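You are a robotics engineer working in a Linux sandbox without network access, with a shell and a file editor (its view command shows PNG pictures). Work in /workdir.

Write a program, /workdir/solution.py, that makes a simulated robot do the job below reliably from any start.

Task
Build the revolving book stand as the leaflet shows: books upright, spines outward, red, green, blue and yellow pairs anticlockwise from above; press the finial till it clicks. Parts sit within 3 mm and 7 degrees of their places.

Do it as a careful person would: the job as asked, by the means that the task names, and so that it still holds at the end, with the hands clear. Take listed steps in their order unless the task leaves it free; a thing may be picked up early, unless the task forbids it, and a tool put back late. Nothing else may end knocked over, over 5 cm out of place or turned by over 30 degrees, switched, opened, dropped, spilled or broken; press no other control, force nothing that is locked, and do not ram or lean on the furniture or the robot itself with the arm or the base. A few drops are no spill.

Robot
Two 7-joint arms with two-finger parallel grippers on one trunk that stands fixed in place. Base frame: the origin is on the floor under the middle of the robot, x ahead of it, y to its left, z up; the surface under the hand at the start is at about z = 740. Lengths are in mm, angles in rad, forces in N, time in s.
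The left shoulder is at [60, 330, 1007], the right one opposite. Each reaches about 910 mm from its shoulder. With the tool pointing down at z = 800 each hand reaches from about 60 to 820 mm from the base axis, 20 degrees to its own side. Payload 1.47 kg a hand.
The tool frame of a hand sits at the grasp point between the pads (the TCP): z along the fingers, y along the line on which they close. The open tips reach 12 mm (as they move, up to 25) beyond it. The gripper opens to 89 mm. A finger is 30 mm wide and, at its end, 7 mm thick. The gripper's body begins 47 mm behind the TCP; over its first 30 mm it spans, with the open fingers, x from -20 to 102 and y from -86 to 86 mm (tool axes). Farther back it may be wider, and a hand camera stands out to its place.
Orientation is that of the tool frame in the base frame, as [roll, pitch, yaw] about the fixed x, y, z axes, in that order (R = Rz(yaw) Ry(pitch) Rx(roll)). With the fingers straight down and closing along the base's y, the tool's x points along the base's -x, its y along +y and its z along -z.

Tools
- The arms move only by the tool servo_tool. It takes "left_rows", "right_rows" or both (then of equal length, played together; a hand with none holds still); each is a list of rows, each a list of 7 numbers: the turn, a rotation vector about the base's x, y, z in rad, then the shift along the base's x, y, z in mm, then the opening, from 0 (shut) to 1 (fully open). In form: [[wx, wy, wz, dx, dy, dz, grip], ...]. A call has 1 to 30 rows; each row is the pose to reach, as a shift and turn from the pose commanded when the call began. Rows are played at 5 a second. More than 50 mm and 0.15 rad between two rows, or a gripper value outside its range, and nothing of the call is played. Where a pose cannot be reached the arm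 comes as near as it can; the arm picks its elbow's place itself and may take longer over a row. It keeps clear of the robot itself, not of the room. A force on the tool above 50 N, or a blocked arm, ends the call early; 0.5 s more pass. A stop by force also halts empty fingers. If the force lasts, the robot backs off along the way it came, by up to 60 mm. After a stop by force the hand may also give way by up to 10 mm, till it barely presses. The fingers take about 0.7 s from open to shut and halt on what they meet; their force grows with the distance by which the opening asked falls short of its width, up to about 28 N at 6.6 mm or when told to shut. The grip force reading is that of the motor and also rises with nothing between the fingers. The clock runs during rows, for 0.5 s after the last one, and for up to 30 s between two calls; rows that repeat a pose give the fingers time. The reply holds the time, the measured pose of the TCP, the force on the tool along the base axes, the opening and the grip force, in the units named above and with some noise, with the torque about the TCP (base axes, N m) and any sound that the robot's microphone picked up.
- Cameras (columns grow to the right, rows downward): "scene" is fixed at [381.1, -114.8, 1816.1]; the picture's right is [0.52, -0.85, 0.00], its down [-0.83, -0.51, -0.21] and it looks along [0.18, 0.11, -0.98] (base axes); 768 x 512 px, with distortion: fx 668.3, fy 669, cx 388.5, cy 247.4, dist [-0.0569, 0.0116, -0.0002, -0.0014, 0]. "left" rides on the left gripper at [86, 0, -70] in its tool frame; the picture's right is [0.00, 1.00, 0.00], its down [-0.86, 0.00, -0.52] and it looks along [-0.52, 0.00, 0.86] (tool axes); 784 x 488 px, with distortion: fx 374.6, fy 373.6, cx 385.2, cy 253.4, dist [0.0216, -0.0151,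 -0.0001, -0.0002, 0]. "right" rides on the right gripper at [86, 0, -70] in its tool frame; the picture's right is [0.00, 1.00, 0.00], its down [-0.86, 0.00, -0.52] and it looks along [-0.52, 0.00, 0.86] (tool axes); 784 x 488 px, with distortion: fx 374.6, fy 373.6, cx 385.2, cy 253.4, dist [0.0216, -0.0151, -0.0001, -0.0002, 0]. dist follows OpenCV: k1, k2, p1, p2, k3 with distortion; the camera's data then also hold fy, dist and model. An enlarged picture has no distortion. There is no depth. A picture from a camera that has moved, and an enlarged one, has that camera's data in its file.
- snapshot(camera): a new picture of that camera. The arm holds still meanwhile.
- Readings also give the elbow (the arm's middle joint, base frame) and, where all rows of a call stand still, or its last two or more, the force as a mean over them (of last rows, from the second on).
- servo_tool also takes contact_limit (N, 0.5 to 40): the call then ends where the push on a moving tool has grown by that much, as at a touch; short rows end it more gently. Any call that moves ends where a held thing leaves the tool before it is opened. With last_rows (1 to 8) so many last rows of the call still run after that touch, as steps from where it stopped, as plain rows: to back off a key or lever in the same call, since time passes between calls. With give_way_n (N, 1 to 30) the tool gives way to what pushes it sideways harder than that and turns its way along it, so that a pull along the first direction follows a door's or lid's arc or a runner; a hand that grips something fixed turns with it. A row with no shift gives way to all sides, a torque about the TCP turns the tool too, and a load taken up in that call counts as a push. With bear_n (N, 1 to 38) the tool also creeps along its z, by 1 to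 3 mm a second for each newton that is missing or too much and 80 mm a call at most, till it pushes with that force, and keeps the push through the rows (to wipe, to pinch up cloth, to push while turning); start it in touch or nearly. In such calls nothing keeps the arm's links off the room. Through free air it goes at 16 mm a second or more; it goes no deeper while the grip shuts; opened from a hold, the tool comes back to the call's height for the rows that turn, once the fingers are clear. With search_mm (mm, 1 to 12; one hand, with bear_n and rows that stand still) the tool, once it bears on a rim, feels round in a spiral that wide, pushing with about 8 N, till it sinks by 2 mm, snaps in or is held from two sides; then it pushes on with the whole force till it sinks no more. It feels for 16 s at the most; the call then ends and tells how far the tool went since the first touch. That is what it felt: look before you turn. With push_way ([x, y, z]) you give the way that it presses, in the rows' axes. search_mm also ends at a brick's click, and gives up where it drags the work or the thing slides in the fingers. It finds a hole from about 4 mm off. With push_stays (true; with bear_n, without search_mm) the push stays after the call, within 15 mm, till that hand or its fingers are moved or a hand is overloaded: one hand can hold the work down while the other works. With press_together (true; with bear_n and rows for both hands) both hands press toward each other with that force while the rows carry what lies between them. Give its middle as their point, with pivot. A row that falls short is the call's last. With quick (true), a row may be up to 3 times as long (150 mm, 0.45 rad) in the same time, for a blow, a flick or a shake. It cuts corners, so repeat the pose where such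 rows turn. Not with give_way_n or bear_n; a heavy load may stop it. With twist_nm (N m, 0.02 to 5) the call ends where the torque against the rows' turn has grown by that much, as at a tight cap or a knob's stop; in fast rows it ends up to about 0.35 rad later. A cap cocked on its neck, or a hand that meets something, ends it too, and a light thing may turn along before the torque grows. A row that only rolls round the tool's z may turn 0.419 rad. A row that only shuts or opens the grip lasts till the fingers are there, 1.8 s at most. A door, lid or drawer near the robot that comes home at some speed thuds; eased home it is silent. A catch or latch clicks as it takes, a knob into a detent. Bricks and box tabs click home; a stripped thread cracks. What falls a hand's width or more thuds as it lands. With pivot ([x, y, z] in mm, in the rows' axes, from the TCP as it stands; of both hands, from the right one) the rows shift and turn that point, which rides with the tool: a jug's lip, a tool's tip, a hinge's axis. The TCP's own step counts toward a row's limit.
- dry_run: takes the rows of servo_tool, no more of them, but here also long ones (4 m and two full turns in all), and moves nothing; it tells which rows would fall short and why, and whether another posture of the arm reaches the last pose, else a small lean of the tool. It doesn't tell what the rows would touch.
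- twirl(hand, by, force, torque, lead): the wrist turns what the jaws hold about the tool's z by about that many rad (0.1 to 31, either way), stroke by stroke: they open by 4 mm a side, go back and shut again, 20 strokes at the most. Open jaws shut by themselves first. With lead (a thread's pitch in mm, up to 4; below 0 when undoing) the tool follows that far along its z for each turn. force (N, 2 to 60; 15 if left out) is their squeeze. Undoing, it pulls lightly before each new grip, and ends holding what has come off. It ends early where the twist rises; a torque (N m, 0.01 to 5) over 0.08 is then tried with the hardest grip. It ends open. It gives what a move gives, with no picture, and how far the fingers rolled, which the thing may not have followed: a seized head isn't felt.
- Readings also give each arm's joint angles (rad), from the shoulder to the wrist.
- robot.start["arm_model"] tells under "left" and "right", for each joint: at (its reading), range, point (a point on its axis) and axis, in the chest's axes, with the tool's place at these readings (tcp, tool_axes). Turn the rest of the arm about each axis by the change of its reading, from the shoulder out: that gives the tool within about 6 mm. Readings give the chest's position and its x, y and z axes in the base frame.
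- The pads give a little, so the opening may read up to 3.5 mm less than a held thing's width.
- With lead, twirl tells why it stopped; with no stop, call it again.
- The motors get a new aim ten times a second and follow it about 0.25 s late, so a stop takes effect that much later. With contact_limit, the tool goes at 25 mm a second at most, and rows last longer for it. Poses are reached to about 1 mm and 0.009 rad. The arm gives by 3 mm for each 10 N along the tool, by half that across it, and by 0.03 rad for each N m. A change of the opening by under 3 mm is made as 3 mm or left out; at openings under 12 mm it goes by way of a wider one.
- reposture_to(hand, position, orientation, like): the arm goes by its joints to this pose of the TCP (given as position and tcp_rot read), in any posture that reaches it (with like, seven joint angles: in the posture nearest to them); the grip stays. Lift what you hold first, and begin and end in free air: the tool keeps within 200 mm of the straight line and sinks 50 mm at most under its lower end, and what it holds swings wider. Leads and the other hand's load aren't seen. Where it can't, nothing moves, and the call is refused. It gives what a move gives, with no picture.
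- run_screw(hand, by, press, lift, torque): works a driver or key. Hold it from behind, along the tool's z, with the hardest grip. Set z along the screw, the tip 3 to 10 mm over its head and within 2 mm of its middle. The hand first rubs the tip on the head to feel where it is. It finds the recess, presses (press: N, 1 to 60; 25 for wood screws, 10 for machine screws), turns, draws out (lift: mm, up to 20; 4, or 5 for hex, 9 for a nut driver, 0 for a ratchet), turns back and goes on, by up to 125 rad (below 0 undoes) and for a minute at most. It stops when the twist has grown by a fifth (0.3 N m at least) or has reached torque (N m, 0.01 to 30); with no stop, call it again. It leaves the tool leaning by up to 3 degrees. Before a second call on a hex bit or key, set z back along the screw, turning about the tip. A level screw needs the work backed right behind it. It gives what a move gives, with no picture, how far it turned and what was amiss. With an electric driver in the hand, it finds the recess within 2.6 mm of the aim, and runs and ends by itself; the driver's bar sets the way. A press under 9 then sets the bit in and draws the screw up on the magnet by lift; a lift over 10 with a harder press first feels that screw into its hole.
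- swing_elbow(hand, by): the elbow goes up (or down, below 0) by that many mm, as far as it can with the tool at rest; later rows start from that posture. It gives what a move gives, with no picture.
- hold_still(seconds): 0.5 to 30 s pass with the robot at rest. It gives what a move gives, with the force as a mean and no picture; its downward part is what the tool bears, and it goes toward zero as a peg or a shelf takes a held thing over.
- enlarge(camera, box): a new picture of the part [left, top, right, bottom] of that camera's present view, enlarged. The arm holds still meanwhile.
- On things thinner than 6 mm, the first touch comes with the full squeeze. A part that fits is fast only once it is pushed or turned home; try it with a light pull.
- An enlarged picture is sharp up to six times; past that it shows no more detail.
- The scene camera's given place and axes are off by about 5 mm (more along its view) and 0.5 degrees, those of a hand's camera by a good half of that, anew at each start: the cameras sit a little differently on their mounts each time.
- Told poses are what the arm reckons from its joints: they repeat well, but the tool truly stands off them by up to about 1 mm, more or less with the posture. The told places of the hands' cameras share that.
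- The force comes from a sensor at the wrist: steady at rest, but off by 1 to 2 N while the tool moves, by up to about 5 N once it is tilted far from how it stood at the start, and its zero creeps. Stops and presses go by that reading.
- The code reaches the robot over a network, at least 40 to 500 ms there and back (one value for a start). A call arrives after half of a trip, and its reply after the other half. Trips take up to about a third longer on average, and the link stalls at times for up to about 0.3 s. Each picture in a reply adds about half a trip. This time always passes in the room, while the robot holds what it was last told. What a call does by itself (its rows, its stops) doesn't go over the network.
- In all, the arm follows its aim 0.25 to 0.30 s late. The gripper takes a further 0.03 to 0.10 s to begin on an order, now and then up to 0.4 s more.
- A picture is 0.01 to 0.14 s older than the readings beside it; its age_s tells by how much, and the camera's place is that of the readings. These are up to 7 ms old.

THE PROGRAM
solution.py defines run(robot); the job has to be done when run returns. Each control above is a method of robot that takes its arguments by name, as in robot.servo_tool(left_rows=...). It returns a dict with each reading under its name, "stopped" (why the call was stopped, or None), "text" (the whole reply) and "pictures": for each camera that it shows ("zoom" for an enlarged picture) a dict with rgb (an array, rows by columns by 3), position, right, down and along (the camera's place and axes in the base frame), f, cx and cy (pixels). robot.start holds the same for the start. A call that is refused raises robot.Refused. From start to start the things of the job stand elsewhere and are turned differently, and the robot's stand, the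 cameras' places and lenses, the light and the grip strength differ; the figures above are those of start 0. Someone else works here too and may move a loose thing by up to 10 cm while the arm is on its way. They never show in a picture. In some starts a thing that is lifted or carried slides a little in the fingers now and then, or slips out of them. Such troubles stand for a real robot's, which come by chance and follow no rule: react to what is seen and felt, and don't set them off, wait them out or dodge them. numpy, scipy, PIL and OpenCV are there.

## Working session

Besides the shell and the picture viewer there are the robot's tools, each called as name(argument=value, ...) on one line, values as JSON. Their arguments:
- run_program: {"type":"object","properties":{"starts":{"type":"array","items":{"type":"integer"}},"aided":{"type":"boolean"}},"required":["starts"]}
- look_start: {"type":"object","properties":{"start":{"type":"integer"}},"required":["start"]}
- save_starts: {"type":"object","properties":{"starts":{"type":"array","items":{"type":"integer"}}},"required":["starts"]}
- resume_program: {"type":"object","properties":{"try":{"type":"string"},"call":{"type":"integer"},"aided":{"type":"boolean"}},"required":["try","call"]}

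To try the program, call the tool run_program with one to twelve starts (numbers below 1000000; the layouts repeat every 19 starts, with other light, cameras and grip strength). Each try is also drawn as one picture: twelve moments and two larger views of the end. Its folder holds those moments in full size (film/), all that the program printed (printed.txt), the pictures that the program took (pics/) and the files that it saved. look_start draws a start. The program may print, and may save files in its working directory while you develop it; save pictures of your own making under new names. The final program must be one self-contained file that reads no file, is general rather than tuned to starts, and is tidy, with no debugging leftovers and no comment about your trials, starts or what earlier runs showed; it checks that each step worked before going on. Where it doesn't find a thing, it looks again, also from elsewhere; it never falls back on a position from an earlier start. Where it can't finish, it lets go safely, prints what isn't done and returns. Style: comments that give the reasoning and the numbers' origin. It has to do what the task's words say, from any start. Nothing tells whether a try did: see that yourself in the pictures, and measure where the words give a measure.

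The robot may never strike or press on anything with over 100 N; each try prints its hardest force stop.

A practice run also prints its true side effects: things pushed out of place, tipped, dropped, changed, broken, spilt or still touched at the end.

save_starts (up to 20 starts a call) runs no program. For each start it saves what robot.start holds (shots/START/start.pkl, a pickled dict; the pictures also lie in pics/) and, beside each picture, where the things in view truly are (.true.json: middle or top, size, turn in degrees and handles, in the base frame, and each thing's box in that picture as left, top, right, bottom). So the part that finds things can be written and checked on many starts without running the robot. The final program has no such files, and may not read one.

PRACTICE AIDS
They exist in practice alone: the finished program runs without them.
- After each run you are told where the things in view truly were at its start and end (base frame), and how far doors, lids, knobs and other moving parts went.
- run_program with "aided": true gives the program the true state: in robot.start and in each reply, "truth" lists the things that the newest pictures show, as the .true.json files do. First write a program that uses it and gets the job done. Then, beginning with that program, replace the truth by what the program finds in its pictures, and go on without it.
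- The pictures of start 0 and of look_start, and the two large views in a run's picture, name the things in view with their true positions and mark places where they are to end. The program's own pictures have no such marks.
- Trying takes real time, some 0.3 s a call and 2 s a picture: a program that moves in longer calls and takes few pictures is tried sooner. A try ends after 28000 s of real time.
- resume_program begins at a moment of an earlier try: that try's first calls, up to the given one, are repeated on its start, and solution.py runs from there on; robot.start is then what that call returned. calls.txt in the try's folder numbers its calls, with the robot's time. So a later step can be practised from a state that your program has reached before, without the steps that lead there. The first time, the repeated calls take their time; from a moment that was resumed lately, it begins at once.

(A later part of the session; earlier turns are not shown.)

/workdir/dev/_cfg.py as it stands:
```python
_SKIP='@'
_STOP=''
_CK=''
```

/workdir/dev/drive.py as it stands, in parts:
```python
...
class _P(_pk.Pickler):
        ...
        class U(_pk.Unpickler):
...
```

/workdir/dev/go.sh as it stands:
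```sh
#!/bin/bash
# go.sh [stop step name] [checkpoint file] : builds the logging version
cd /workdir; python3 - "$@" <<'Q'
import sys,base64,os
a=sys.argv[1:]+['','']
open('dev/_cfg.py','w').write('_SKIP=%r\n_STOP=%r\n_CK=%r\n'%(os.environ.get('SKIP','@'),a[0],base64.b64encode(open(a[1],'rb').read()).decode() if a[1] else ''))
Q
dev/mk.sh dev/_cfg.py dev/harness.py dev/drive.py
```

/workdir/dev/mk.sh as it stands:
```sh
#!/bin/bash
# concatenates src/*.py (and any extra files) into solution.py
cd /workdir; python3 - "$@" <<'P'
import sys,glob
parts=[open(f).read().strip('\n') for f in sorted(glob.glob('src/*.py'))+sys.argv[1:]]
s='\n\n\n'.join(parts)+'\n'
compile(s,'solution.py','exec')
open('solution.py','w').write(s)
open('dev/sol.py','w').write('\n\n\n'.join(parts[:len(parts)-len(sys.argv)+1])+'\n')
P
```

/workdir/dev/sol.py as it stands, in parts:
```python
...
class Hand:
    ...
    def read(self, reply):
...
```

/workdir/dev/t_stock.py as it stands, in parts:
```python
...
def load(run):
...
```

run_program(starts=[99,100,101,102,103,104,105,106,107,108,109,110])

```text
start 99: the program ran to its end; ended at 0 s after 0 calls; force stops 0; side effects: none; picture: runs/029_start99/film.png
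truly, at the start (base frame, mm): weighted foot middle [490.0, -143.0, 818.0], turned -19.0 degrees; bearing ring middle [468.0, 72.0, 752.0], turned -146.0 degrees; lower deck middle [515.0, 195.0, 795.0], turned -92.0 degrees; top deck middle [349.0, 200.0, 759.0], turned -92.0 degrees; partition middle [298.0, 54.0, 792.0], turned -92.0 degrees; turned post middle [330.0, -291.0, 799.0], turned -90.0 degrees; miniature book middle [505.0, -346.0, 783.0], turned -87.0 degrees; miniature book middle [584.0, -463.0, 775.0], turned 162.0 degrees; partition middle [340.0, 53.0, 792.0], turned -92.0 degrees; turned post middle [330.0, -347.0, 799.0], turned -90.0 degrees; miniature book middle [413.0, -288.0, 783.0], turned -94.0 degrees; miniature book middle [352.0, -539.0, 775.0], turned -153.0 degrees; partition middle [382.0, 51.0, 792.0], turned -92.0 degrees; turned post middle [330.0, -403.0, 799.0], turned -90.0 degrees; miniature book middle [413.0, -462.0, 783.0], turned -88.0 degrees; miniature book middle [505.0, -288.0, 783.0], turned -92.0 degrees
truly, at the end (base frame, mm): weighted foot middle [490.0, -143.0, 818.0], turned -19.0 degrees; bearing ring middle [468.0, 72.0, 752.0], turned -146.0 degrees; lower deck middle [515.0, 195.0, 795.0], turned -92.0 degrees; top deck middle [349.0, 200.0, 759.0], turned -92.0 degrees; partition middle [298.0, 54.0, 792.0], turned -92.0 degrees; turned post middle [330.0, -291.0, 799.0], turned -90.0 degrees; miniature book middle [505.0, -346.0, 783.0], turned -87.0 degrees; miniature book middle [584.0, -463.0, 775.0], turned 162.0 degrees; partition middle [340.0, 53.0, 792.0], turned -92.0 degrees; turned post middle [330.0, -347.0, 799.0], turned -90.0 degrees; miniature book middle [413.0, -288.0, 783.0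], turned -94.0 degrees; miniature book middle [352.0, -539.0, 775.0], turned -153.0 degrees; partition middle [382.0, 51.0, 792.0], turned -92.0 degrees; turned post middle [330.0, -403.0, 799.0], turned -90.0 degrees; miniature book middle [413.0, -462.0, 783.0], turned -88.0 degrees; miniature book middle [505.0, -288.0, 783.0], turned -92.0 degrees
Traceback (most recent call last):
  File "solution.py", line 2341, in run
    if hasattr(job,'work'): job.work(steps[k:])
                            ~~~~~~~~^^^^^^^^^^^
  File "solution.py", line 1822, in work
    if not self.attempt(*step):
           ~~~~~~~~~~~~^^^^^^^
  File "solution.py", line 2328, in _attempt
    b=_io.BytesIO(); _P(b).dump((s,name,_N[0])); open('ck_%d.pkl'%_N[0],'wb').write(b.getvalue())
                     ~~~~~~~~~~^^^^^^^^^^^^^^^^
_pickle.PicklingError: Can't pickle <class '<run_path>.Trouble'>: import of module '<run_path>' failed

start 100: the program ran to its end; ended at 0 s after 0 calls; force stops 0; side effects: none; picture: runs/029_start100/film.png
truly, at the start (base frame, mm): weighted foot middle [555.0, -121.0, 818.0], turned -94.0 degrees; bearing ring middle [578.0, 79.0, 752.0], turned -179.0 degrees; lower deck middle [568.0, 193.0, 795.0], turned -90.0 degrees; top deck middle [402.0, 193.0, 759.0], turned -90.0 degrees; partition middle [355.0, 45.0, 792.0], turned -90.0 degrees; turned post middle [380.0, -291.0, 799.0], turned -90.0 degrees; miniature book middle [555.0, -346.0, 783.0], turned -87.0 degrees; miniature book middle [437.0, -528.0, 775.0], turned -6.0 degrees; partition middle [397.0, 45.0, 792.0], turned -90.0 degrees; turned post middle [380.0, -347.0, 799.0], turned -90.0 degrees; miniature book middle [438.0, -284.0, 783.0], turned 106.0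 degrees; miniature book middle [510.0, -531.0, 775.0], turned -97.0 degrees; partition middle [439.0, 45.0, 792.0], turned -90.0 degrees; turned post middle [380.0, -403.0, 799.0], turned -90.0 degrees; miniature book middle [418.0, -401.0, 783.0], turned 171.0 degrees; miniature book middle [555.0, -288.0, 783.0], turned -92.0 degrees
truly, at the end (base frame, mm): weighted foot middle [555.0, -121.0, 818.0], turned -94.0 degrees; bearing ring middle [578.0, 79.0, 752.0], turned -179.0 degrees; lower deck middle [568.0, 193.0, 795.0], turned -90.0 degrees; top deck middle [402.0, 193.0, 759.0], turned -90.0 degrees; partition middle [355.0, 45.0, 792.0], turned -90.0 degrees; turned post middle [380.0, -291.0, 799.0], turned -90.0 degrees; miniature book middle [555.0, -346.0, 783.0], turned -87.0 degrees; miniature book middle [437.0, -528.0, 775.0], turned -6.0 degrees; partition middle [397.0, 45.0, 792.0], turned -90.0 degrees; turned post middle [380.0, -347.0, 799.0], turned -90.0 degrees; miniature book middle [438.0, -284.0, 783.0], turned 106.0 degrees; miniature book middle [510.0, -531.0, 775.0], turned -97.0 degrees; partition middle [439.0, 45.0, 792.0], turned -90.0 degrees; turned post middle [380.0, -403.0, 799.0], turned -90.0 degrees; miniature book middle [418.0, -401.0, 783.0], turned 171.0 degrees; miniature book middle [555.0, -288.0, 783.0], turned -92.0 degrees
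Traceback (most recent call last):
  File "solution.py", line 2341, in run
    if hasattr(job,'work'): job.work(steps[k:])
                            ~~~~~~~~^^^^^^^^^^^
  File "solution.py", line 1822, in work
    if not self.attempt(*step):
           ~~~~~~~~~~~~^^^^^^^
  File "solution.py", line 2328, in _attempt
    b=_io.BytesIO(); _P(b).dump((s,name,_N[0])); open('ck_%d.pkl'%_N[0],'wb').write(b.getvalue())
                     ~~~~~~~~~~^^^^^^^^^^^^^^^^
_pickle.PicklingError: Can't pickle <class '<run_path>.Trouble'>: import of module '<run_path>' failed

start 101: the program ran to its end; ended at 0 s after 0 calls; force stops 0; side effects: none; picture: runs/029_start101/film.png
truly, at the start (base frame, mm): weighted foot middle [548.0, 8.0, 818.0], turned 163.0 degrees; bearing ring middle [581.0, 205.0, 752.0], turned -94.0 degrees; lower deck middle [615.0, 351.0, 795.0], turned -94.0 degrees; top deck middle [449.0, 363.0, 759.0], turned -94.0 degrees; partition middle [392.0, 218.0, 792.0], turned -94.0 degrees; turned post middle [430.0, -141.0, 799.0], turned -90.0 degrees; miniature book middle [605.0, -196.0, 783.0], turned -87.0 degrees; miniature book middle [588.0, -246.0, 783.0], turned -65.0 degrees; partition middle [434.0, 216.0, 792.0], turned -94.0 degrees; turned post middle [430.0, -197.0, 799.0], turned -90.0 degrees; miniature book middle [513.0, -138.0, 783.0], turned -94.0 degrees; miniature book middle [390.0, -388.0, 775.0], turned 78.0 degrees; partition middle [476.0, 213.0, 792.0], turned -94.0 degrees; turned post middle [430.0, -253.0, 799.0], turned -90.0 degrees; miniature book middle [590.0, -381.0, 775.0], turned -94.0 degrees; miniature book middle [605.0, -138.0, 783.0], turned -92.0 degrees
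truly, at the end (base frame, mm): weighted foot middle [548.0, 8.0, 818.0], turned 163.0 degrees; bearing ring middle [581.0, 205.0, 752.0], turned -94.0 degrees; lower deck middle [615.0, 351.0, 795.0], turned -94.0 degrees; top deck middle [449.0, 363.0, 759.0], turned -94.0 degrees; partition middle [392.0, 218.0, 792.0], turned -94.0 degrees; turned post middle [430.0, -141.0, 799.0], turned -90.0 degrees; miniature book middle [605.0, -196.0, 783.0], turned -87.0 degrees; miniature book middle [588.0, -246.0, 783.0], turned -65.0 degrees; partition middle [434.0, 216.0, 792.0], turned -94.0 degrees; turned post middle [430.0, -197.0, 799.0], turned -90.0 degrees; miniature book middle [513.0, -138.0, 783.0], turned -94.0 degrees; miniature book middle [390.0, -388.0, 775.0], turned 78.0 degrees; partition middle [476.0, 213.0, 792.0], turned -94.0 degrees; turned post middle [430.0, -253.0, 799.0], turned -90.0 degrees; miniature book middle [590.0, -381.0, 775.0], turned -94.0 degrees; miniature book middle [605.0, -138.0, 783.0], turned -92.0 degrees
Traceback (most recent call last):
  File "solution.py", line 2341, in run
    if hasattr(job,'work'): job.work(steps[k:])
                            ~~~~~~~~^^^^^^^^^^^
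  File "solution.py", line 1822, in work
    if not self.attempt(*step):
           ~~~~~~~~~~~~^^^^^^^
  File "solution.py", line 2328, in _attempt
    b=_io.BytesIO(); _P(b).dump((s,name,_N[0])); open('ck_%d.pkl'%_N[0],'wb').write(b.getvalue())
                     ~~~~~~~~~~^^^^^^^^^^^^^^^^
_pickle.PicklingError: Can't pickle <class '<run_path>.Trouble'>: import of module '<run_path>' failed

start 102: the program ran to its end; ended at 0 s after 0 calls; force stops 0; side effects: none; picture: runs/029_start102/film.png
truly, at the start (base frame, mm): weighted foot middle [494.0, -128.0, 818.0], turned -74.0 degrees; bearing ring middle [477.0, 42.0, 752.0], turned -96.0 degrees; lower deck middle [516.0, 187.0, 795.0], turned -96.0 degrees; top deck middle [351.0, 205.0, 759.0], turned -96.0 degrees; partition middle [288.0, 62.0, 792.0], turned -96.0 degrees; turned post middle [330.0, -291.0, 799.0], turned -90.0 degrees; miniature book middle [505.0, -346.0, 783.0], turned -87.0 degrees; miniature book middle [587.0, -417.0, 775.0], turned -2.0 degrees; partition middle [330.0, 58.0, 792.0], turned -96.0 degrees; turned post middle [330.0, -347.0, 799.0], turned -90.0 degrees; miniature book middle [413.0, -288.0, 783.0], turned -94.0 degrees; miniature book middle [605.0, -503.0, 775.0], turned 60.0 degrees; partition middle [372.0, 53.0, 792.0], turned -96.0 degrees; turned post middle [330.0, -403.0, 799.0], turned -90.0 degrees; miniature book middle [376.0, -539.0, 775.0], turned 56.0 degrees; miniature book middle [505.0, -288.0, 783.0], turned -92.0 degrees
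truly, at the end (base frame, mm): weighted foot middle [494.0, -128.0, 818.0], turned -74.0 degrees; bearing ring middle [477.0, 42.0, 752.0], turned -96.0 degrees; lower deck middle [516.0, 187.0, 795.0], turned -96.0 degrees; top deck middle [351.0, 205.0, 759.0], turned -96.0 degrees; partition middle [288.0, 62.0, 792.0], turned -96.0 degrees; turned post middle [330.0, -291.0, 799.0], turned -90.0 degrees; miniature book middle [505.0, -346.0, 783.0], turned -87.0 degrees; miniature book middle [587.0, -417.0, 775.0], turned -2.0 degrees; partition middle [330.0, 58.0, 792.0], turned -96.0 degrees; turned post middle [330.0, -347.0, 799.0], turned -90.0 degrees; miniature book middle [413.0, -288.0, 783.0], turned -94.0 degrees; miniature book middle [605.0, -503.0, 775.0], turned 60.0 degrees; partition middle [372.0, 53.0, 792.0], turned -96.0 degrees; turned post middle [330.0, -403.0, 799.0], turned -90.0 degrees; miniature book middle [376.0, -539.0, 775.0], turned 56.0 degrees; miniature book middle [505.0, -288.0, 783.0], turned -92.0 degrees
Traceback (most recent call last):
  File "solution.py", line 2341, in run
    if hasattr(job,'work'): job.work(steps[k:])
                            ~~~~~~~~^^^^^^^^^^^
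  File "solution.py", line 1822, in work
    if not self.attempt(*step):
           ~~~~~~~~~~~~^^^^^^^
  File "solution.py", line 2328, in _attempt
    b=_io.BytesIO(); _P(b).dump((s,name,_N[0])); open('ck_%d.pkl'%_N[0],'wb').write(b.getvalue())
                     ~~~~~~~~~~^^^^^^^^^^^^^^^^
_pickle.PicklingError: Can't pickle <class '<run_path>.Trouble'>: import of module '<run_path>' failed

start 103: the program ran to its end; ended at 0 s after 0 calls; force stops 0; side effects: none; picture: runs/029_start103/film.png
truly, at the start (base frame, mm): weighted foot middle [612.0, -104.0, 818.0], turned 174.0 degrees; bearing ring middle [602.0, 68.0, 752.0], turned 19.0 degrees; lower deck middle [618.0, 243.0, 795.0], turned -90.0 degrees; top deck middle [452.0, 243.0, 759.0], turned -90.0 degrees; partition middle [405.0, 95.0, 792.0], turned -90.0 degrees; turned post middle [430.0, -241.0, 799.0], turned -90.0 degrees; miniature book middle [573.0, -315.0, 783.0], turned 23.0 degrees; miniature book middle [521.0, -394.0, 783.0], turned -57.0 degrees; partition middle [447.0, 95.0, 792.0], turned -90.0 degrees; turned post middle [430.0, -297.0, 799.0], turned -90.0 degrees; miniature book middle [513.0, -238.0, 783.0], turned -94.0 degrees; miniature book middle [698.0, -340.0, 775.0], turned 159.0 degrees; partition middle [489.0, 95.0, 792.0], turned -90.0 degrees; turned post middle [430.0, -353.0, 799.0], turned -90.0 degrees; miniature book middle [365.0, -484.0, 775.0], turned -98.0 degrees; miniature book middle [605.0, -238.0, 783.0], turned -92.0 degrees
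truly, at the end (base frame, mm): weighted foot middle [612.0, -104.0, 818.0], turned 174.0 degrees; bearing ring middle [602.0, 68.0, 752.0], turned 19.0 degrees; lower deck middle [618.0, 243.0, 795.0], turned -90.0 degrees; top deck middle [452.0, 243.0, 759.0], turned -90.0 degrees; partition middle [405.0, 95.0, 792.0], turned -90.0 degrees; turned post middle [430.0, -241.0, 799.0], turned -90.0 degrees; miniature book middle [573.0, -315.0, 783.0], turned 23.0 degrees; miniature book middle [521.0, -394.0, 783.0], turned -57.0 degrees; partition middle [447.0, 95.0, 792.0], turned -90.0 degrees; turned post middle [430.0, -297.0, 799.0], turned -90.0 degrees; miniature book middle [513.0, -238.0, 783.0], turned -94.0 degrees; miniature book middle [698.0, -340.0, 775.0], turned 159.0 degrees; partition middle [489.0, 95.0, 792.0], turned -90.0 degrees; turned post middle [430.0, -353.0, 799.0], turned -90.0 degrees; miniature book middle [365.0, -484.0, 775.0], turned -98.0 degrees; miniature book middle [605.0, -238.0, 783.0], turned -92.0 degrees
Traceback (most recent call last):
  File "solution.py", line 2341, in run
    if hasattr(job,'work'): job.work(steps[k:])
                            ~~~~~~~~^^^^^^^^^^^
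  File "solution.py", line 1822, in work
    if not self.attempt(*step):
           ~~~~~~~~~~~~^^^^^^^
  File "solution.py", line 2328, in _attempt
    b=_io.BytesIO(); _P(b).dump((s,name,_N[0])); open('ck_%d.pkl'%_N[0],'wb').write(b.getvalue())
                     ~~~~~~~~~~^^^^^^^^^^^^^^^^
_pickle.PicklingError: Can't pickle <class '<run_path>.Trouble'>: import of module '<run_path>' failed

start 104: the program ran to its end; ended at 0 s after 0 calls; force stops 0; side effects: none; picture: runs/029_start104/film.png
truly, at the start (base frame, mm): weighted foot middle [383.0, -84.0, 818.0], turned -71.0 degrees; bearing ring middle [490.0, 105.0, 752.0], turned -156.0 degrees; lower deck middle [518.0, 243.0, 795.0], turned -90.0 degrees; top deck middle [352.0, 243.0, 759.0], turned -90.0 degrees; partition middle [305.0, 95.0, 792.0], turned -90.0 degrees; turned post middle [330.0, -241.0, 799.0], turned -90.0 degrees; miniature book middle [505.0, -296.0, 783.0], turned -87.0 degrees; miniature book middle [425.0, -413.0, 783.0], turned -72.0 degrees; partition middle [347.0, 95.0, 792.0], turned -90.0 degrees; turned post middle [330.0, -297.0, 799.0], turned -90.0 degrees; miniature book middle [430.0, -236.0, 783.0], turned 131.0 degrees; miniature book middle [505.0, -412.0, 783.0], turned -86.0 degrees; partition middle [389.0, 95.0, 792.0], turned -90.0 degrees; turned post middle [330.0, -353.0, 799.0], turned -90.0 degrees; miniature book middle [593.0, -366.0, 775.0], turned -157.0 degrees; miniature book middle [505.0, -238.0, 783.0], turned -92.0 degrees
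truly, at the end (base frame, mm): weighted foot middle [383.0, -84.0, 818.0], turned -71.0 degrees; bearing ring middle [490.0, 105.0, 752.0], turned -156.0 degrees; lower deck middle [518.0, 243.0, 795.0], turned -90.0 degrees; top deck middle [352.0, 243.0, 759.0], turned -90.0 degrees; partition middle [305.0, 95.0, 792.0], turned -90.0 degrees; turned post middle [330.0, -241.0, 799.0], turned -90.0 degrees; miniature book middle [505.0, -296.0, 783.0], turned -87.0 degrees; miniature book middle [425.0, -413.0, 783.0], turned -72.0 degrees; partition middle [347.0, 95.0, 792.0], turned -90.0 degrees; turned post middle [330.0, -297.0, 799.0], turned -90.0 degrees; miniature book middle [430.0, -236.0, 783.0], turned 131.0 degrees; miniature book middle [505.0, -412.0, 783.0], turned -86.0 degrees; partition middle [389.0, 95.0, 792.0], turned -90.0 degrees; turned post middle [330.0, -353.0, 799.0], turned -90.0 degrees; miniature book middle [593.0, -366.0, 775.0], turned -157.0 degrees; miniature book middle [505.0, -238.0, 783.0], turned -92.0 degrees
Traceback (most recent call last):
  File "solution.py", line 2341, in run
    if hasattr(job,'work'): job.work(steps[k:])
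                            ~~~~~~~~^^^^^^^^^^^
  File "solution.py", line 1822, in work
    if not self.attempt(*step):
           ~~~~~~~~~~~~^^^^^^^
  File "solution.py", line 2328, in _attempt
    b=_io.BytesIO(); _P(b).dump((s,name,_N[0])); open('ck_%d.pkl'%_N[0],'wb').write(b.getvalue())
                     ~~~~~~~~~~^^^^^^^^^^^^^^^^
_pickle.PicklingError: Can't pickle <class '<run_path>.Trouble'>: import of module '<run_path>' failed

start 105: the program ran to its end; ended at 0 s after 0 calls; force stops 0; side effects: none; picture: runs/029_start105/film.png
truly, at the start (base frame, mm): weighted foot middle [447.0, -92.0, 818.0], turned -87.0 degrees; bearing ring middle [297.0, 4.0, 744.0], turned 33.0 degrees; lower deck middle [518.0, 243.0, 795.0], turned -90.0 degrees; top deck middle [352.0, 243.0, 759.0], turned -90.0 degrees; partition middle [305.0, 95.0, 792.0], turned -90.0 degrees; turned post middle [330.0, -241.0, 799.0], turned -90.0 degrees; miniature book middle [505.0, -296.0, 783.0], turned -87.0 degrees; miniature book middle [278.0, -476.0, 775.0], turned 27.0 degrees; partition middle [347.0, 95.0, 792.0], turned -90.0 degrees; turned post middle [330.0, -297.0, 799.0], turned -90.0 degrees; miniature book middle [413.0, -238.0, 783.0], turned -94.0 degrees; miniature book middle [592.0, -353.0, 775.0], turned 6.0 degrees; partition middle [389.0, 95.0, 792.0], turned -90.0 degrees; turned post middle [330.0, -353.0, 799.0], turned -90.0 degrees; miniature book middle [445.0, -351.0, 783.0], turned -24.0 degrees; miniature book middle [505.0, -238.0, 783.0], turned -92.0 degrees
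truly, at the end (base frame, mm): weighted foot middle [447.0, -92.0, 818.0], turned -87.0 degrees; bearing ring middle [297.0, 4.0, 744.0], turned 33.0 degrees; lower deck middle [518.0, 243.0, 795.0], turned -90.0 degrees; top deck middle [352.0, 243.0, 759.0], turned -90.0 degrees; partition middle [305.0, 95.0, 792.0], turned -90.0 degrees; turned post middle [330.0, -241.0, 799.0], turned -90.0 degrees; miniature book middle [505.0, -296.0, 783.0], turned -87.0 degrees; miniature book middle [278.0, -476.0, 775.0], turned 27.0 degrees; partition middle [347.0, 95.0, 792.0], turned -90.0 degrees; turned post middle [330.0, -297.0, 799.0], turned -90.0 degrees; miniature book middle [413.0, -238.0, 783.0], turned -94.0 degrees; miniature book middle [592.0, -353.0, 775.0], turned 6.0 degrees; partition middle [389.0, 95.0, 792.0], turned -90.0 degrees; turned post middle [330.0, -353.0, 799.0], turned -90.0 degrees; miniature book middle [445.0, -351.0, 783.0], turned -24.0 degrees; miniature book middle [505.0, -238.0, 783.0], turned -92.0 degrees
Traceback (most recent call last):
  File "solution.py", line 2341, in run
    if hasattr(job,'work'): job.work(steps[k:])
                            ~~~~~~~~^^^^^^^^^^^
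  File "solution.py", line 1822, in work
    if not self.attempt(*step):
           ~~~~~~~~~~~~^^^^^^^
  File "solution.py", line 2328, in _attempt
    b=_io.BytesIO(); _P(b).dump((s,name,_N[0])); open('ck_%d.pkl'%_N[0],'wb').write(b.getvalue())
                     ~~~~~~~~~~^^^^^^^^^^^^^^^^
_pickle.PicklingError: Can't pickle <class '<run_path>.Trouble'>: import of module '<run_path>' failed

start 106: the program ran to its end; ended at 0 s after 0 calls; force stops 0; side effects: none; picture: runs/029_start106/film.png
truly, at the start (base frame, mm): weighted foot middle [459.0, -75.0, 818.0], turned -171.0 degrees; bearing ring middle [595.0, 2.0, 744.0], turned 5.0 degrees; lower deck middle [565.0, 263.0, 795.0], turned -88.0 degrees; top deck middle [399.0, 257.0, 759.0], turned -88.0 degrees; partition middle [357.0, 107.0, 792.0], turned -88.0 degrees; turned post middle [380.0, -241.0, 799.0], turned -90.0 degrees; miniature book middle [555.0, -296.0, 783.0], turned -87.0 degrees; miniature book middle [463.0, -354.0, 783.0], turned -93.0 degrees; partition middle [399.0, 109.0, 792.0], turned -88.0 degrees; turned post middle [380.0, -297.0, 799.0], turned -90.0 degrees; miniature book middle [463.0, -238.0, 783.0], turned -94.0 degrees; miniature book middle [349.0, -480.0, 775.0], turned 75.0 degrees; partition middle [441.0, 111.0, 792.0], turned -88.0 degrees; turned post middle [380.0, -353.0, 799.0], turned -90.0 degrees; miniature book middle [463.0, -412.0, 783.0], turned -88.0 degrees; miniature book middle [555.0, -238.0, 783.0], turned -92.0 degrees
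truly, at the end (base frame, mm): weighted foot middle [459.0, -75.0, 818.0], turned -171.0 degrees; bearing ring middle [595.0, 2.0, 744.0], turned 5.0 degrees; lower deck middle [565.0, 263.0, 795.0], turned -88.0 degrees; top deck middle [399.0, 257.0, 759.0], turned -88.0 degrees; partition middle [357.0, 107.0, 792.0], turned -88.0 degrees; turned post middle [380.0, -241.0, 799.0], turned -90.0 degrees; miniature book middle [555.0, -296.0, 783.0], turned -87.0 degrees; miniature book middle [463.0, -354.0, 783.0], turned -93.0 degrees; partition middle [399.0, 109.0, 792.0], turned -88.0 degrees; turned post middle [380.0, -297.0, 799.0], turned -90.0 degrees; miniature book middle [463.0, -238.0, 783.0], turned -94.0 degrees; miniature book middle [349.0, -480.0, 775.0], turned 75.0 degrees; partition middle [441.0, 111.0, 792.0], turned -88.0 degrees; turned post middle [380.0, -353.0, 799.0], turned -90.0 degrees; miniature book middle [463.0, -412.0, 783.0], turned -88.0 degrees; miniature book middle [555.0, -238.0, 783.0], turned -92.0 degrees
Traceback (most recent call last):
  File "solution.py", line 2341, in run
    if hasattr(job,'work'): job.work(steps[k:])
                            ~~~~~~~~^^^^^^^^^^^
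  File "solution.py", line 1822, in work
    if not self.attempt(*step):
           ~~~~~~~~~~~~^^^^^^^
  File "solution.py", line 2328, in _attempt
    b=_io.BytesIO(); _P(b).dump((s,name,_N[0])); open('ck_%d.pkl'%_N[0],'wb').write(b.getvalue())
                     ~~~~~~~~~~^^^^^^^^^^^^^^^^
_pickle.PicklingError: Can't pickle <class '<run_path>.Trouble'>: import of module '<run_path>' failed

start 107: the program ran to its end; ended at 0 s after 0 calls; force stops 0; side effects: none; picture: runs/029_start107/film.png
truly, at the start (base frame, mm): weighted foot middle [602.0, -36.0, 818.0], turned 57.0 degrees; bearing ring middle [576.0, 130.0, 752.0], turned -56.0 degrees; lower deck middle [624.0, 293.0, 795.0], turned -92.0 degrees; top deck middle [458.0, 298.0, 759.0], turned -92.0 degrees; partition middle [406.0, 152.0, 792.0], turned -92.0 degrees; turned post middle [430.0, -191.0, 799.0], turned -90.0 degrees; miniature book middle [591.0, -260.0, 783.0], turned -75.0 degrees; miniature book middle [471.0, -303.0, 783.0], turned -168.0 degrees; partition middle [448.0, 150.0, 792.0], turned -92.0 degrees; turned post middle [430.0, -247.0, 799.0], turned -90.0 degrees; miniature book middle [478.0, -198.0, 783.0], turned 89.0 degrees; miniature book middle [369.0, -328.0, 775.0], turned 174.0 degrees; partition middle [490.0, 149.0, 792.0], turned -92.0 degrees; turned post middle [430.0, -303.0, 799.0], turned -90.0 degrees; miniature book middle [591.0, -314.0, 783.0], turned 101.0 degrees; miniature book middle [605.0, -188.0, 783.0], turned -92.0 degrees
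truly, at the end (base frame, mm): weighted foot middle [602.0, -36.0, 818.0], turned 57.0 degrees; bearing ring middle [576.0, 130.0, 752.0], turned -56.0 degrees; lower deck middle [624.0, 293.0, 795.0], turned -92.0 degrees; top deck middle [458.0, 298.0, 759.0], turned -92.0 degrees; partition middle [406.0, 152.0, 792.0], turned -92.0 degrees; turned post middle [430.0, -191.0, 799.0], turned -90.0 degrees; miniature book middle [591.0, -260.0, 783.0], turned -75.0 degrees; miniature book middle [471.0, -303.0, 783.0], turned -168.0 degrees; partition middle [448.0, 150.0, 792.0], turned -92.0 degrees; turned post middle [430.0, -247.0, 799.0], turned -90.0 degrees; miniature book middle [478.0, -198.0, 783.0], turned 89.0 degrees; miniature book middle [369.0, -328.0, 775.0], turned 174.0 degrees; partition middle [490.0, 149.0, 792.0], turned -92.0 degrees; turned post middle [430.0, -303.0, 799.0], turned -90.0 degrees; miniature book middle [591.0, -314.0, 783.0], turned 101.0 degrees; miniature book middle [605.0, -188.0, 783.0], turned -92.0 degrees
Traceback (most recent call last):
  File "solution.py", line 2341, in run
    if hasattr(job,'work'): job.work(steps[k:])
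                            ~~~~~~~~^^^^^^^^^^^
  File "solution.py", line 1822, in work
    if not self.attempt(*step):
           ~~~~~~~~~~~~^^^^^^^
  File "solution.py", line 2328, in _attempt
    b=_io.BytesIO(); _P(b).dump((s,name,_N[0])); open('ck_%d.pkl'%_N[0],'wb').write(b.getvalue())
                     ~~~~~~~~~~^^^^^^^^^^^^^^^^
_pickle.PicklingError: Can't pickle <class '<run_path>.Trouble'>: import of module '<run_path>' failed

start 108: the program ran to its end; ended at 0 s after 0 calls; force stops 0; side effects: none; picture: runs/029_start108/film.png
truly, at the start (base frame, mm): weighted foot middle [550.0, -133.0, 818.0], turned 36.0 degrees; bearing ring middle [652.0, 14.0, 752.0], turned 97.0 degrees; lower deck middle [668.0, 193.0, 795.0], turned -90.0 degrees; top deck middle [502.0, 193.0, 759.0], turned -90.0 degrees; partition middle [455.0, 45.0, 792.0], turned -90.0 degrees; turned post middle [477.0, -291.0, 799.0], turned -90.0 degrees; miniature book middle [652.0, -347.0, 783.0], turned -87.0 degrees; miniature book middle [745.0, -426.0, 775.0], turned -161.0 degrees; partition middle [497.0, 45.0, 792.0], turned -90.0 degrees; turned post middle [477.0, -347.0, 799.0], turned -90.0 degrees; miniature book middle [525.0, -291.0, 783.0], turned -42.0 degrees; miniature book middle [610.0, -431.0, 783.0], turned -67.0 degrees; partition middle [539.0, 45.0, 792.0], turned -90.0 degrees; turned post middle [476.0, -403.0, 799.0], turned -90.0 degrees; miniature book middle [522.0, -458.0, 783.0], turned 77.0 degrees; miniature book middle [652.0, -289.0, 783.0], turned -92.0 degrees
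truly, at the end (base frame, mm): weighted foot middle [550.0, -133.0, 818.0], turned 36.0 degrees; bearing ring middle [652.0, 14.0, 752.0], turned 97.0 degrees; lower deck middle [668.0, 193.0, 795.0], turned -90.0 degrees; top deck middle [502.0, 193.0, 759.0], turned -90.0 degrees; partition middle [455.0, 45.0, 792.0], turned -90.0 degrees; turned post middle [477.0, -291.0, 799.0], turned -90.0 degrees; miniature book middle [652.0, -347.0, 783.0], turned -87.0 degrees; miniature book middle [745.0, -426.0, 775.0], turned -161.0 degrees; partition middle [497.0, 45.0, 792.0], turned -90.0 degrees; turned post middle [477.0, -347.0, 799.0], turned -90.0 degrees; miniature book middle [525.0, -291.0, 783.0], turned -42.0 degrees; miniature book middle [610.0, -431.0, 783.0], turned -67.0 degrees; partition middle [539.0, 45.0, 792.0], turned -90.0 degrees; turned post middle [476.0, -403.0, 799.0], turned -90.0 degrees; miniature book middle [522.0, -458.0, 783.0], turned 77.0 degrees; miniature book middle [652.0, -289.0, 783.0], turned -92.0 degrees
Traceback (most recent call last):
  File "solution.py", line 2341, in run
    if hasattr(job,'work'): job.work(steps[k:])
                            ~~~~~~~~^^^^^^^^^^^
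  File "solution.py", line 1822, in work
    if not self.attempt(*step):
           ~~~~~~~~~~~~^^^^^^^
  File "solution.py", line 2328, in _attempt
    b=_io.BytesIO(); _P(b).dump((s,name,_N[0])); open('ck_%d.pkl'%_N[0],'wb').write(b.getvalue())
                     ~~~~~~~~~~^^^^^^^^^^^^^^^^
_pickle.PicklingError: Can't pickle <class '<run_path>.Trouble'>: import of module '<run_path>' failed

start 109: the program ran to its end; ended at 0 s after 0 calls; force stops 0; side effects: none; picture: runs/029_start109/film.png
truly, at the start (base frame, mm): weighted foot middle [476.0, -157.0, 818.0], turned 88.0 degrees; bearing ring middle [568.0, 13.0, 752.0], turned 88.0 degrees; lower deck middle [568.0, 193.0, 795.0], turned -90.0 degrees; top deck middle [402.0, 193.0, 759.0], turned -90.0 degrees; partition middle [355.0, 45.0, 792.0], turned -90.0 degrees; turned post middle [380.0, -291.0, 799.0], turned -90.0 degrees; miniature book middle [553.0, -330.0, 783.0], turned 101.0 degrees; miniature book middle [354.0, -539.0, 775.0], turned -159.0 degrees; partition middle [397.0, 45.0, 792.0], turned -90.0 degrees; turned post middle [380.0, -347.0, 799.0], turned -90.0 degrees; miniature book middle [463.0, -288.0, 783.0], turned -94.0 degrees; miniature book middle [645.0, -452.0, 775.0], turned 7.0 degrees; partition middle [439.0, 45.0, 792.0], turned -90.0 degrees; turned post middle [380.0, -403.0, 799.0], turned -90.0 degrees; miniature book middle [502.0, -467.0, 783.0], turned -90.0 degrees; miniature book middle [555.0, -288.0, 783.0], turned -92.0 degrees
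truly, at the end (base frame, mm): weighted foot middle [476.0, -157.0, 818.0], turned 88.0 degrees; bearing ring middle [568.0, 13.0, 752.0], turned 88.0 degrees; lower deck middle [568.0, 193.0, 795.0], turned -90.0 degrees; top deck middle [402.0, 193.0, 759.0], turned -90.0 degrees; partition middle [355.0, 45.0, 792.0], turned -90.0 degrees; turned post middle [380.0, -291.0, 799.0], turned -90.0 degrees; miniature book middle [553.0, -330.0, 783.0], turned 101.0 degrees; miniature book middle [354.0, -539.0, 775.0], turned -159.0 degrees; partition middle [397.0, 45.0, 792.0], turned -90.0 degrees; turned post middle [380.0, -347.0, 799.0], turned -90.0 degrees; miniature book middle [463.0, -288.0, 783.0], turned -94.0 degrees; miniature book middle [645.0, -452.0, 775.0], turned 7.0 degrees; partition middle [439.0, 45.0, 792.0], turned -90.0 degrees; turned post middle [380.0, -403.0, 799.0], turned -90.0 degrees; miniature book middle [502.0, -467.0, 783.0], turned -90.0 degrees; miniature book middle [555.0, -288.0, 783.0], turned -92.0 degrees
Traceback (most recent call last):
  File "solution.py", line 2341, in run
    if hasattr(job,'work'): job.work(steps[k:])
                            ~~~~~~~~^^^^^^^^^^^
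  File "solution.py", line 1822, in work
    if not self.attempt(*step):
           ~~~~~~~~~~~~^^^^^^^
  File "solution.py", line 2328, in _attempt
    b=_io.BytesIO(); _P(b).dump((s,name,_N[0])); open('ck_%d.pkl'%_N[0],'wb').write(b.getvalue())
                     ~~~~~~~~~~^^^^^^^^^^^^^^^^
_pickle.PicklingError: Can't pickle <class '<run_path>.Trouble'>: import of module '<run_path>' failed

start 110: the program ran to its end; ended at 0 s after 0 calls; force stops 0; side effects: none; picture: runs/029_start110/film.png
truly, at the start (base frame, mm): weighted foot middle [532.0, -87.0, 818.0], turned -48.0 degrees; bearing ring middle [540.0, 116.0, 752.0], turned -92.0 degrees; lower deck middle [568.0, 263.0, 795.0], turned -92.0 degrees; top deck middle [402.0, 268.0, 759.0], turned -92.0 degrees; partition middle [350.0, 122.0, 792.0], turned -92.0 degrees; turned post middle [380.0, -241.0, 799.0], turned -90.0 degrees; miniature book middle [555.0, -296.0, 783.0], turned -87.0 degrees; miniature book middle [318.0, -340.0, 775.0], turned 165.0 degrees; partition middle [392.0, 120.0, 792.0], turned -92.0 degrees; turned post middle [380.0, -297.0, 799.0], turned -90.0 degrees; miniature book middle [463.0, -238.0, 783.0], turned -94.0 degrees; miniature book middle [652.0, -341.0, 775.0], turned -119.0 degrees; partition middle [434.0, 119.0, 792.0], turned -92.0 degrees; turned post middle [380.0, -353.0, 799.0], turned -90.0 degrees; miniature book middle [463.0, -412.0, 783.0], turned -88.0 degrees; miniature book middle [555.0, -238.0, 783.0], turned -92.0 degrees
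truly, at the end (base frame, mm): weighted foot middle [532.0, -87.0, 818.0], turned -48.0 degrees; bearing ring middle [540.0, 116.0, 752.0], turned -92.0 degrees; lower deck middle [568.0, 263.0, 795.0], turned -92.0 degrees; top deck middle [402.0, 268.0, 759.0], turned -92.0 degrees; partition middle [350.0, 122.0, 792.0], turned -92.0 degrees; turned post middle [380.0, -241.0, 799.0], turned -90.0 degrees; miniature book middle [555.0, -296.0, 783.0], turned -87.0 degrees; miniature book middle [318.0, -340.0, 775.0], turned 165.0 degrees; partition middle [392.0, 120.0, 792.0], turned -92.0 degrees; turned post middle [380.0, -297.0, 799.0], turned -90.0 degrees; miniature book middle [463.0, -238.0, 783.0], turned -94.0 degrees; miniature book middle [652.0, -341.0, 775.0], turned -119.0 degrees; partition middle [434.0, 119.0, 792.0], turned -92.0 degrees; turned post middle [380.0, -353.0, 799.0], turned -90.0 degrees; miniature book middle [463.0, -412.0, 783.0], turned -88.0 degrees; miniature book middle [555.0, -238.0, 783.0], turned -92.0 degrees
Traceback (most recent call last):
  File "solution.py", line 2341, in run
    if hasattr(job,'work'): job.work(steps[k:])
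                            ~~~~~~~~^^^^^^^^^^^
  File "solution.py", line 1822, in work
    if not self.attempt(*step):
           ~~~~~~~~~~~~^^^^^^^
  File "solution.py", line 2328, in _attempt
    b=_io.BytesIO(); _P(b).dump((s,name,_N[0])); open('ck_%d.pkl'%_N[0],'wb').write(b.getvalue())
                     ~~~~~~~~~~^^^^^^^^^^^^^^^^
_pickle.PicklingError: Can't pickle <class '<run_path>.Trouble'>: import of module '<run_path>' failed
```

```bash
cd /workdir && cat dev/drive.py
```

```text
import re as _re, io as _io, zlib as _zl
_SH={s.name:s for s in (FOOT,RING,LOWER_DECK,TOP_DECK,PARTITION,POST,FINIAL,BOOK,LEAFLET,*TRAYS)}
class _P(_pk.Pickler):
    def persistent_id(s,o):
        if isinstance(o,Shape): return o.name
        if isinstance(o,_Spy): return 'robot'
def _vget(s):
    d=dict(s.__dict__); d.pop('smooth'); d.pop('masks',None); d['rgb']=cv2.imencode('.jpg',s.rgb,[1,95])[1]; return d
def _vset(s,d):
    s.__dict__.update(d); s.rgb=cv2.imdecode(d['rgb'],1); s.smooth=cv2.GaussianBlur(s.rgb.astype(np.float32),(0,0),0.9); s.masks={}
View.__getstate__=_vget; View.__setstate__=_vset
import sys as _sys, types as _ty
_m=_ty.ModuleType('_ck'); _sys.modules['_ck']=_m
for _c in (Job,Hand,View,Pose,Thing,Grasp,Table): _c.__module__='_ck'; setattr(_m,_c.__name__,_c)
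def _wrap(cls,name,show):
    f=getattr(cls,name)
    def g(s,*a,**k):
        r=f(s,*a,**k); log(name.upper(),*show(s,r,*a)); return r
    setattr(cls,name,g)
_wrap(Bench,'restock',lambda s,r,*a:['missing',[(k.name,c) for k,c in s.missing() if k in a[2]],len(s.table.fixtures),'; '.join('%s %s %.0f%s'%(t,t.pose.p.round(),np.degrees(t.pose.yaw),'' if t.stands else ' up %s'%t.pose.R[2]) for t in s.loose[::-1] if t.shape in a[2])])
_pick=Bench.pick
def _pick2(s,h,t):
    g=s.trying
    log('PICK',t,ps(t.pose),'up',t.pose.R[2],'bottom',float(t.bottom),*(['grasp',ps(g),'w',float(g.width),'room',float(h.room(s.obstacles(t),g,g.opening)),'cost',float(g.cost),'set',float(g.set_tilt)] if g else []))
    return _pick(s,h,t)
Bench.pick=_pick2
_wrap(Job,'see_finial',lambda s,r,*a:[float(r)])
_wrap(Bench,'calibrate_on',lambda s,r,h,d:[h.mount.p,np.degrees(turn_vector(h.mount.R))])
_sl=Bench.see_load
def _sl2(s,h):
    was=h.held
    try: _sl(s,h)
    finally: log('SEE_LOAD',h.thing,'n',len(h.trace.edges),'moved',h.held.p-was.p,np.degrees(turn_vector(h.held.R@was.R.T)))
Bench.see_load=_sl2
_wrap(Hand,'lower',lambda s,r,*a:[s.thing,r,s.thing.pose.p,float(a[0])])
_wrap(Hand,'settle',lambda s,r,*a:[ps(a[0].inverse()@s.thing.pose)])
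_wrap(Job,'see_book',lambda s,r,*a:[ps(r)])
_att=Job.attempt
def _attempt(s,name,hand,step):
    if name==_STOP: raise SystemExit
    if _re.search(_SKIP,name): return True
    log('STEP',name)
    b=_io.BytesIO(); _P(b).dump((s,name,_N[0])); open('ck_%d.pkl'%_N[0],'wb').write(b.getvalue())
    return _att(s,name,hand,step)
Job.attempt=_attempt
def run(robot):
    robot=_Spy(robot)
    if _CK:
        class U(_pk.Unpickler):
            def persistent_load(s,i): return robot if i=='robot' else _SH[i]
        import base64
        job,first,_N[0]=U(_io.BytesIO(base64.b64decode(_CK))).load()
    else: job,first=Job(robot),None
    try:
        steps=list(job.steps()); k=[n for n,_,_ in steps].index(first) if first else 0
        if hasattr(job,'work'): job.work(steps[k:])
        else:
            for st in steps[k:]: job.attempt(*st)
    except SystemExit: pass
    except Trouble as t: print(t)
    except Exception: print(_tb.format_exc()[-700:])
    _dump([job.left,job.right])
_cal=calibrate
def calibrate(*a):
    r=_cal(*a); log('MISFIT',r[1]); return r
```

```bash
cd /workdir && python3 - <<'E'
p='dev/drive.py'; s=open(p).read()
s=s.replace("    b=_io.BytesIO(); _P(b).dump((s,name,_N[0])); open('ck_%d.pkl'%_N[0],'wb').write(b.getvalue())\n",
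"    tr=s.__dict__.pop('troubles')\n    b=_io.BytesIO(); _P(b).dump((s,name,_N[0])); open('ck_%d.pkl'%_N[0],'wb').write(b.getvalue())\n    s.troubles=tr\n")
s=s.replace("        job,first,_N[0]=U(_io.BytesIO(base64.b64decode(_CK))).load()\n","        job,first,_N[0]=U(_io.BytesIO(base64.b64decode(_CK))).load()\n        job.troubles=Trouble,robot.Refused,ValueError,IndexError,cv2.error\n")
open(p,'w').write(s)
E
sed -n 1,110p src/40_job.py; grep -n "Refused" dev/harness.py
```

```text
# ---------------------------------------------------------------------------------------------
# The leaflet's steps.
# ---------------------------------------------------------------------------------------------

# Places on the lower deck's +x side; the other three sides are the same, turned. The books'
# places come from fitting the leaflet's drawings: spines flush with the partition's end.
PARTITION_SEAT = upright([*SLOT_AT, PLATE - SLOT_DEPTH])
POST_SEAT = upright([HOLE_AT, HOLE_AT, PLATE - PIN_DEPTH])
BOOK_SEATS = [upright([44.8, 7.7, PLATE]), upright([44.8, 39.6, PLATE])]
ATTEMPTS = 12


def on_side(side, seat):
    return upright([0, 0, 0], side * PI / 2) @ seat


def next_offset(misses, offset, pushed, pitch):
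    """Where to aim after a miss. A tapered lead-in pushes the load toward its hole, so such a push
    is followed, twice at most. Else the aims spread outward evenly, as a sunflower's seeds lie."""
    if 0.5 < norm(pushed[:2]) < 2 and misses % 3:
        return offset + 1.5 * at_height(pushed, 0)
    return pitch * np.sqrt(misses) * turn_z(2.4 * misses)[:, 0]


class Job(Bench):
    """Each step starts from what is seen to be there, so it can be repeated after a mishap."""

    def __init__(self, robot):
        super().__init__(robot)
        self.flaws = {}
        # A picture with nothing usable in it may only fail deep in the arithmetic.
        self.troubles = Trouble, robot.Refused, ValueError, IndexError, cv2.error

    def steps(self):
        left, right = self.left, self.right
        # Side 2 faces the robot, as the red pair faces the reader in the leaflet.
        books = [(f"{cover} book {number + 1}", cover, on_side(side + 2, seat))
                 for side, cover in enumerate(PAIRS) for number, seat in enumerate(BOOK_SEATS)]
        return [("looking the kit over", left, self.look_over),
                ("the foot", left, self.site_foot),
                ("the bearing ring", left, self.fit_ring),
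                ("the lower deck", left, self.fit_lower_deck),
                ("setting up the right camera", right, self.set_up_right),
                *[(f"partition {side + 1}", left, partial(self.fit_partition, side)) for side in range(4)],
                *[(f"post {side + 1}", right, partial(self.fit_post, side)) for side in range(4)],
                *[(book[0], right, partial(self.fit_book, *book)) for book in books],
                *[(f"checking {book[0]}", right, partial(self.fit_book, *book)) for book in reversed(books)],
                *[(f"checking partition {side + 1}", left, partial(self.right_partition, side)) for side in range(4)],
                ("the top deck", left, self.fit_top_deck),
                ("the finial", left, self.fit_finial)]

    def work(self, steps):
        for done, step in enumerate(steps):
            if not self.attempt(*step):
                print("Not done:", ", ".join(name for name, _, _ in steps[done:]))
                break
        for flaw in self.flaws.values():
            print("Not right:", flaw)
        for hand in (self.left, self.right):
            for action in (self.free, self.let_go, self.park):
                try:
                    action(hand)
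                except self.troubles as trouble:
                    print(f"clearing the {hand.side} hand: {trouble}")

    def attempt(self, name, hand, step):
        """Does a step; after any trouble it frees the hand, looks afresh and tries again."""
        self.hints, self.tried, self.doubted = [], [], []
        place = None
        for attempt in range(ATTEMPTS):
            idle = None
            try:
                if attempt and self.table:
                    self.recover(hand, place, attempt)
                self.use(hand)
                idle = hand.aim
                step()
                return True
            except self.troubles as trouble:
                print(f"{name}, attempt {attempt + 1}: {trouble}")
                self.tried += [self.trying] if self.trying else []
                self.trying = None
                if not attempt or idle not in (None, hand.aim):
                    place = self.working.pose.p
        return False

    def recover(self, hand, place, attempt):
        """Looks where the trouble arose, and over ever more of the table while a part is missing."""
        self.free(self.working)
        self.use(hand)
        self.look_round(hand, place, attempt)
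        for looker in (hand, self.left if hand is self.right else self.right):
            if any(shape in PARTS_OF[hand.side] for shape, _ in self.missing()):
                self.survey(looker, attempt)

    def free(self, hand):
        """Puts a load back where it came from. After a slip the fingers may have shut on the spindle."""
        if hand.thing:
            self.set_down(hand, hand.thing.home)
        elif hand.opening > hand.asked_opening + 3:
            hand.set_opening(hand.opening + 9)

    def let_go(self, hand):
        """The last resort: lowers a load where it is until it rests."""
        if hand.thing:
            hand.lower(TABLE)
            hand.release()

    def wanted(self, shape, cover=None, ease=lambda thing: 0):
        """A loose part of a kind: one that has fallen beside the stand, where it may be in the way,
9:    def __init__(s,r): s.r=r; s.start=r.start; s.Refused=r.Refused
```

```bash
cd /workdir && dev/go.sh "the foot"
```

```text
(no output)
```

run_program(starts=[99], aided=true)

```text
start 99: the program ran to its end; ended at 115 s after 47 calls; force stops 0; side effects: none; picture: runs/030_start99/film.png
truly, at the start (base frame, mm): weighted foot middle [490.0, -143.0, 818.0], turned -19.0 degrees; bearing ring middle [468.0, 72.0, 752.0], turned -146.0 degrees; lower deck middle [515.0, 195.0, 795.0], turned -92.0 degrees; top deck middle [349.0, 200.0, 759.0], turned -92.0 degrees; partition middle [298.0, 54.0, 792.0], turned -92.0 degrees; turned post middle [330.0, -291.0, 799.0], turned -90.0 degrees; miniature book middle [505.0, -346.0, 783.0], turned -87.0 degrees; miniature book middle [584.0, -463.0, 775.0], turned 162.0 degrees; partition middle [340.0, 53.0, 792.0], turned -92.0 degrees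; turned post middle [330.0, -347.0, 799.0], turned -90.0 degrees; miniature book middle [413.0, -288.0, 783.0], turned -94.0 degrees; miniature book middle [352.0, -539.0, 775.0], turned -153.0 degrees; partition middle [382.0, 51.0, 792.0], turned -92.0 degrees; turned post middle [330.0, -403.0, 799.0], turned -90.0 degrees; miniature book middle [413.0, -462.0, 783.0], turned -88.0 degrees; miniature book middle [505.0, -288.0, 783.0], turned -92.0 degrees
truly, at the end (base frame, mm): weighted foot middle [490.0, -143.0, 818.0], turned -19.0 degrees; bearing ring middle [468.0, 72.0, 752.0], turned -146.0 degrees; lower deck middle [515.0, 195.0, 795.0], turned -92.0 degrees; top deck middle [349.0, 200.0, 759.0], turned -92.0 degrees; partition middle [298.0, 54.0, 792.0], turned -92.0 degrees; turned post middle [330.0, -291.0, 799.0], turned -90.0 degrees; miniature book middle [505.0, -346.0, 783.0], turned -87.0 degrees; miniature book middle [584.0, -463.0, 775.0], turned 162.0 degrees; partition middle [340.0, 53.0, 792.0], turned -92.0 degrees; turned post middle [330.0, -347.0, 799.0], turned -90.0 degrees; miniature book middle [413.0, -288.0, 783.0], turned -94.0 degrees; miniature book middle [352.0, -539.0, 775.0], turned -153.0 degrees; partition middle [382.0, 51.0, 792.0], turned -92.0 degrees; turned post middle [330.0, -403.0, 799.0], turned -90.0 degrees; miniature book middle [413.0, -462.0, 783.0], turned -88.0 degrees; miniature book middle [505.0, -288.0, 783.0], turned -92.0 degrees
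```

```bash
cd /workdir && dev/go.sh && cat dev/_cfg.py
```

```text
_SKIP='@'
_STOP=''
_CK=''
```

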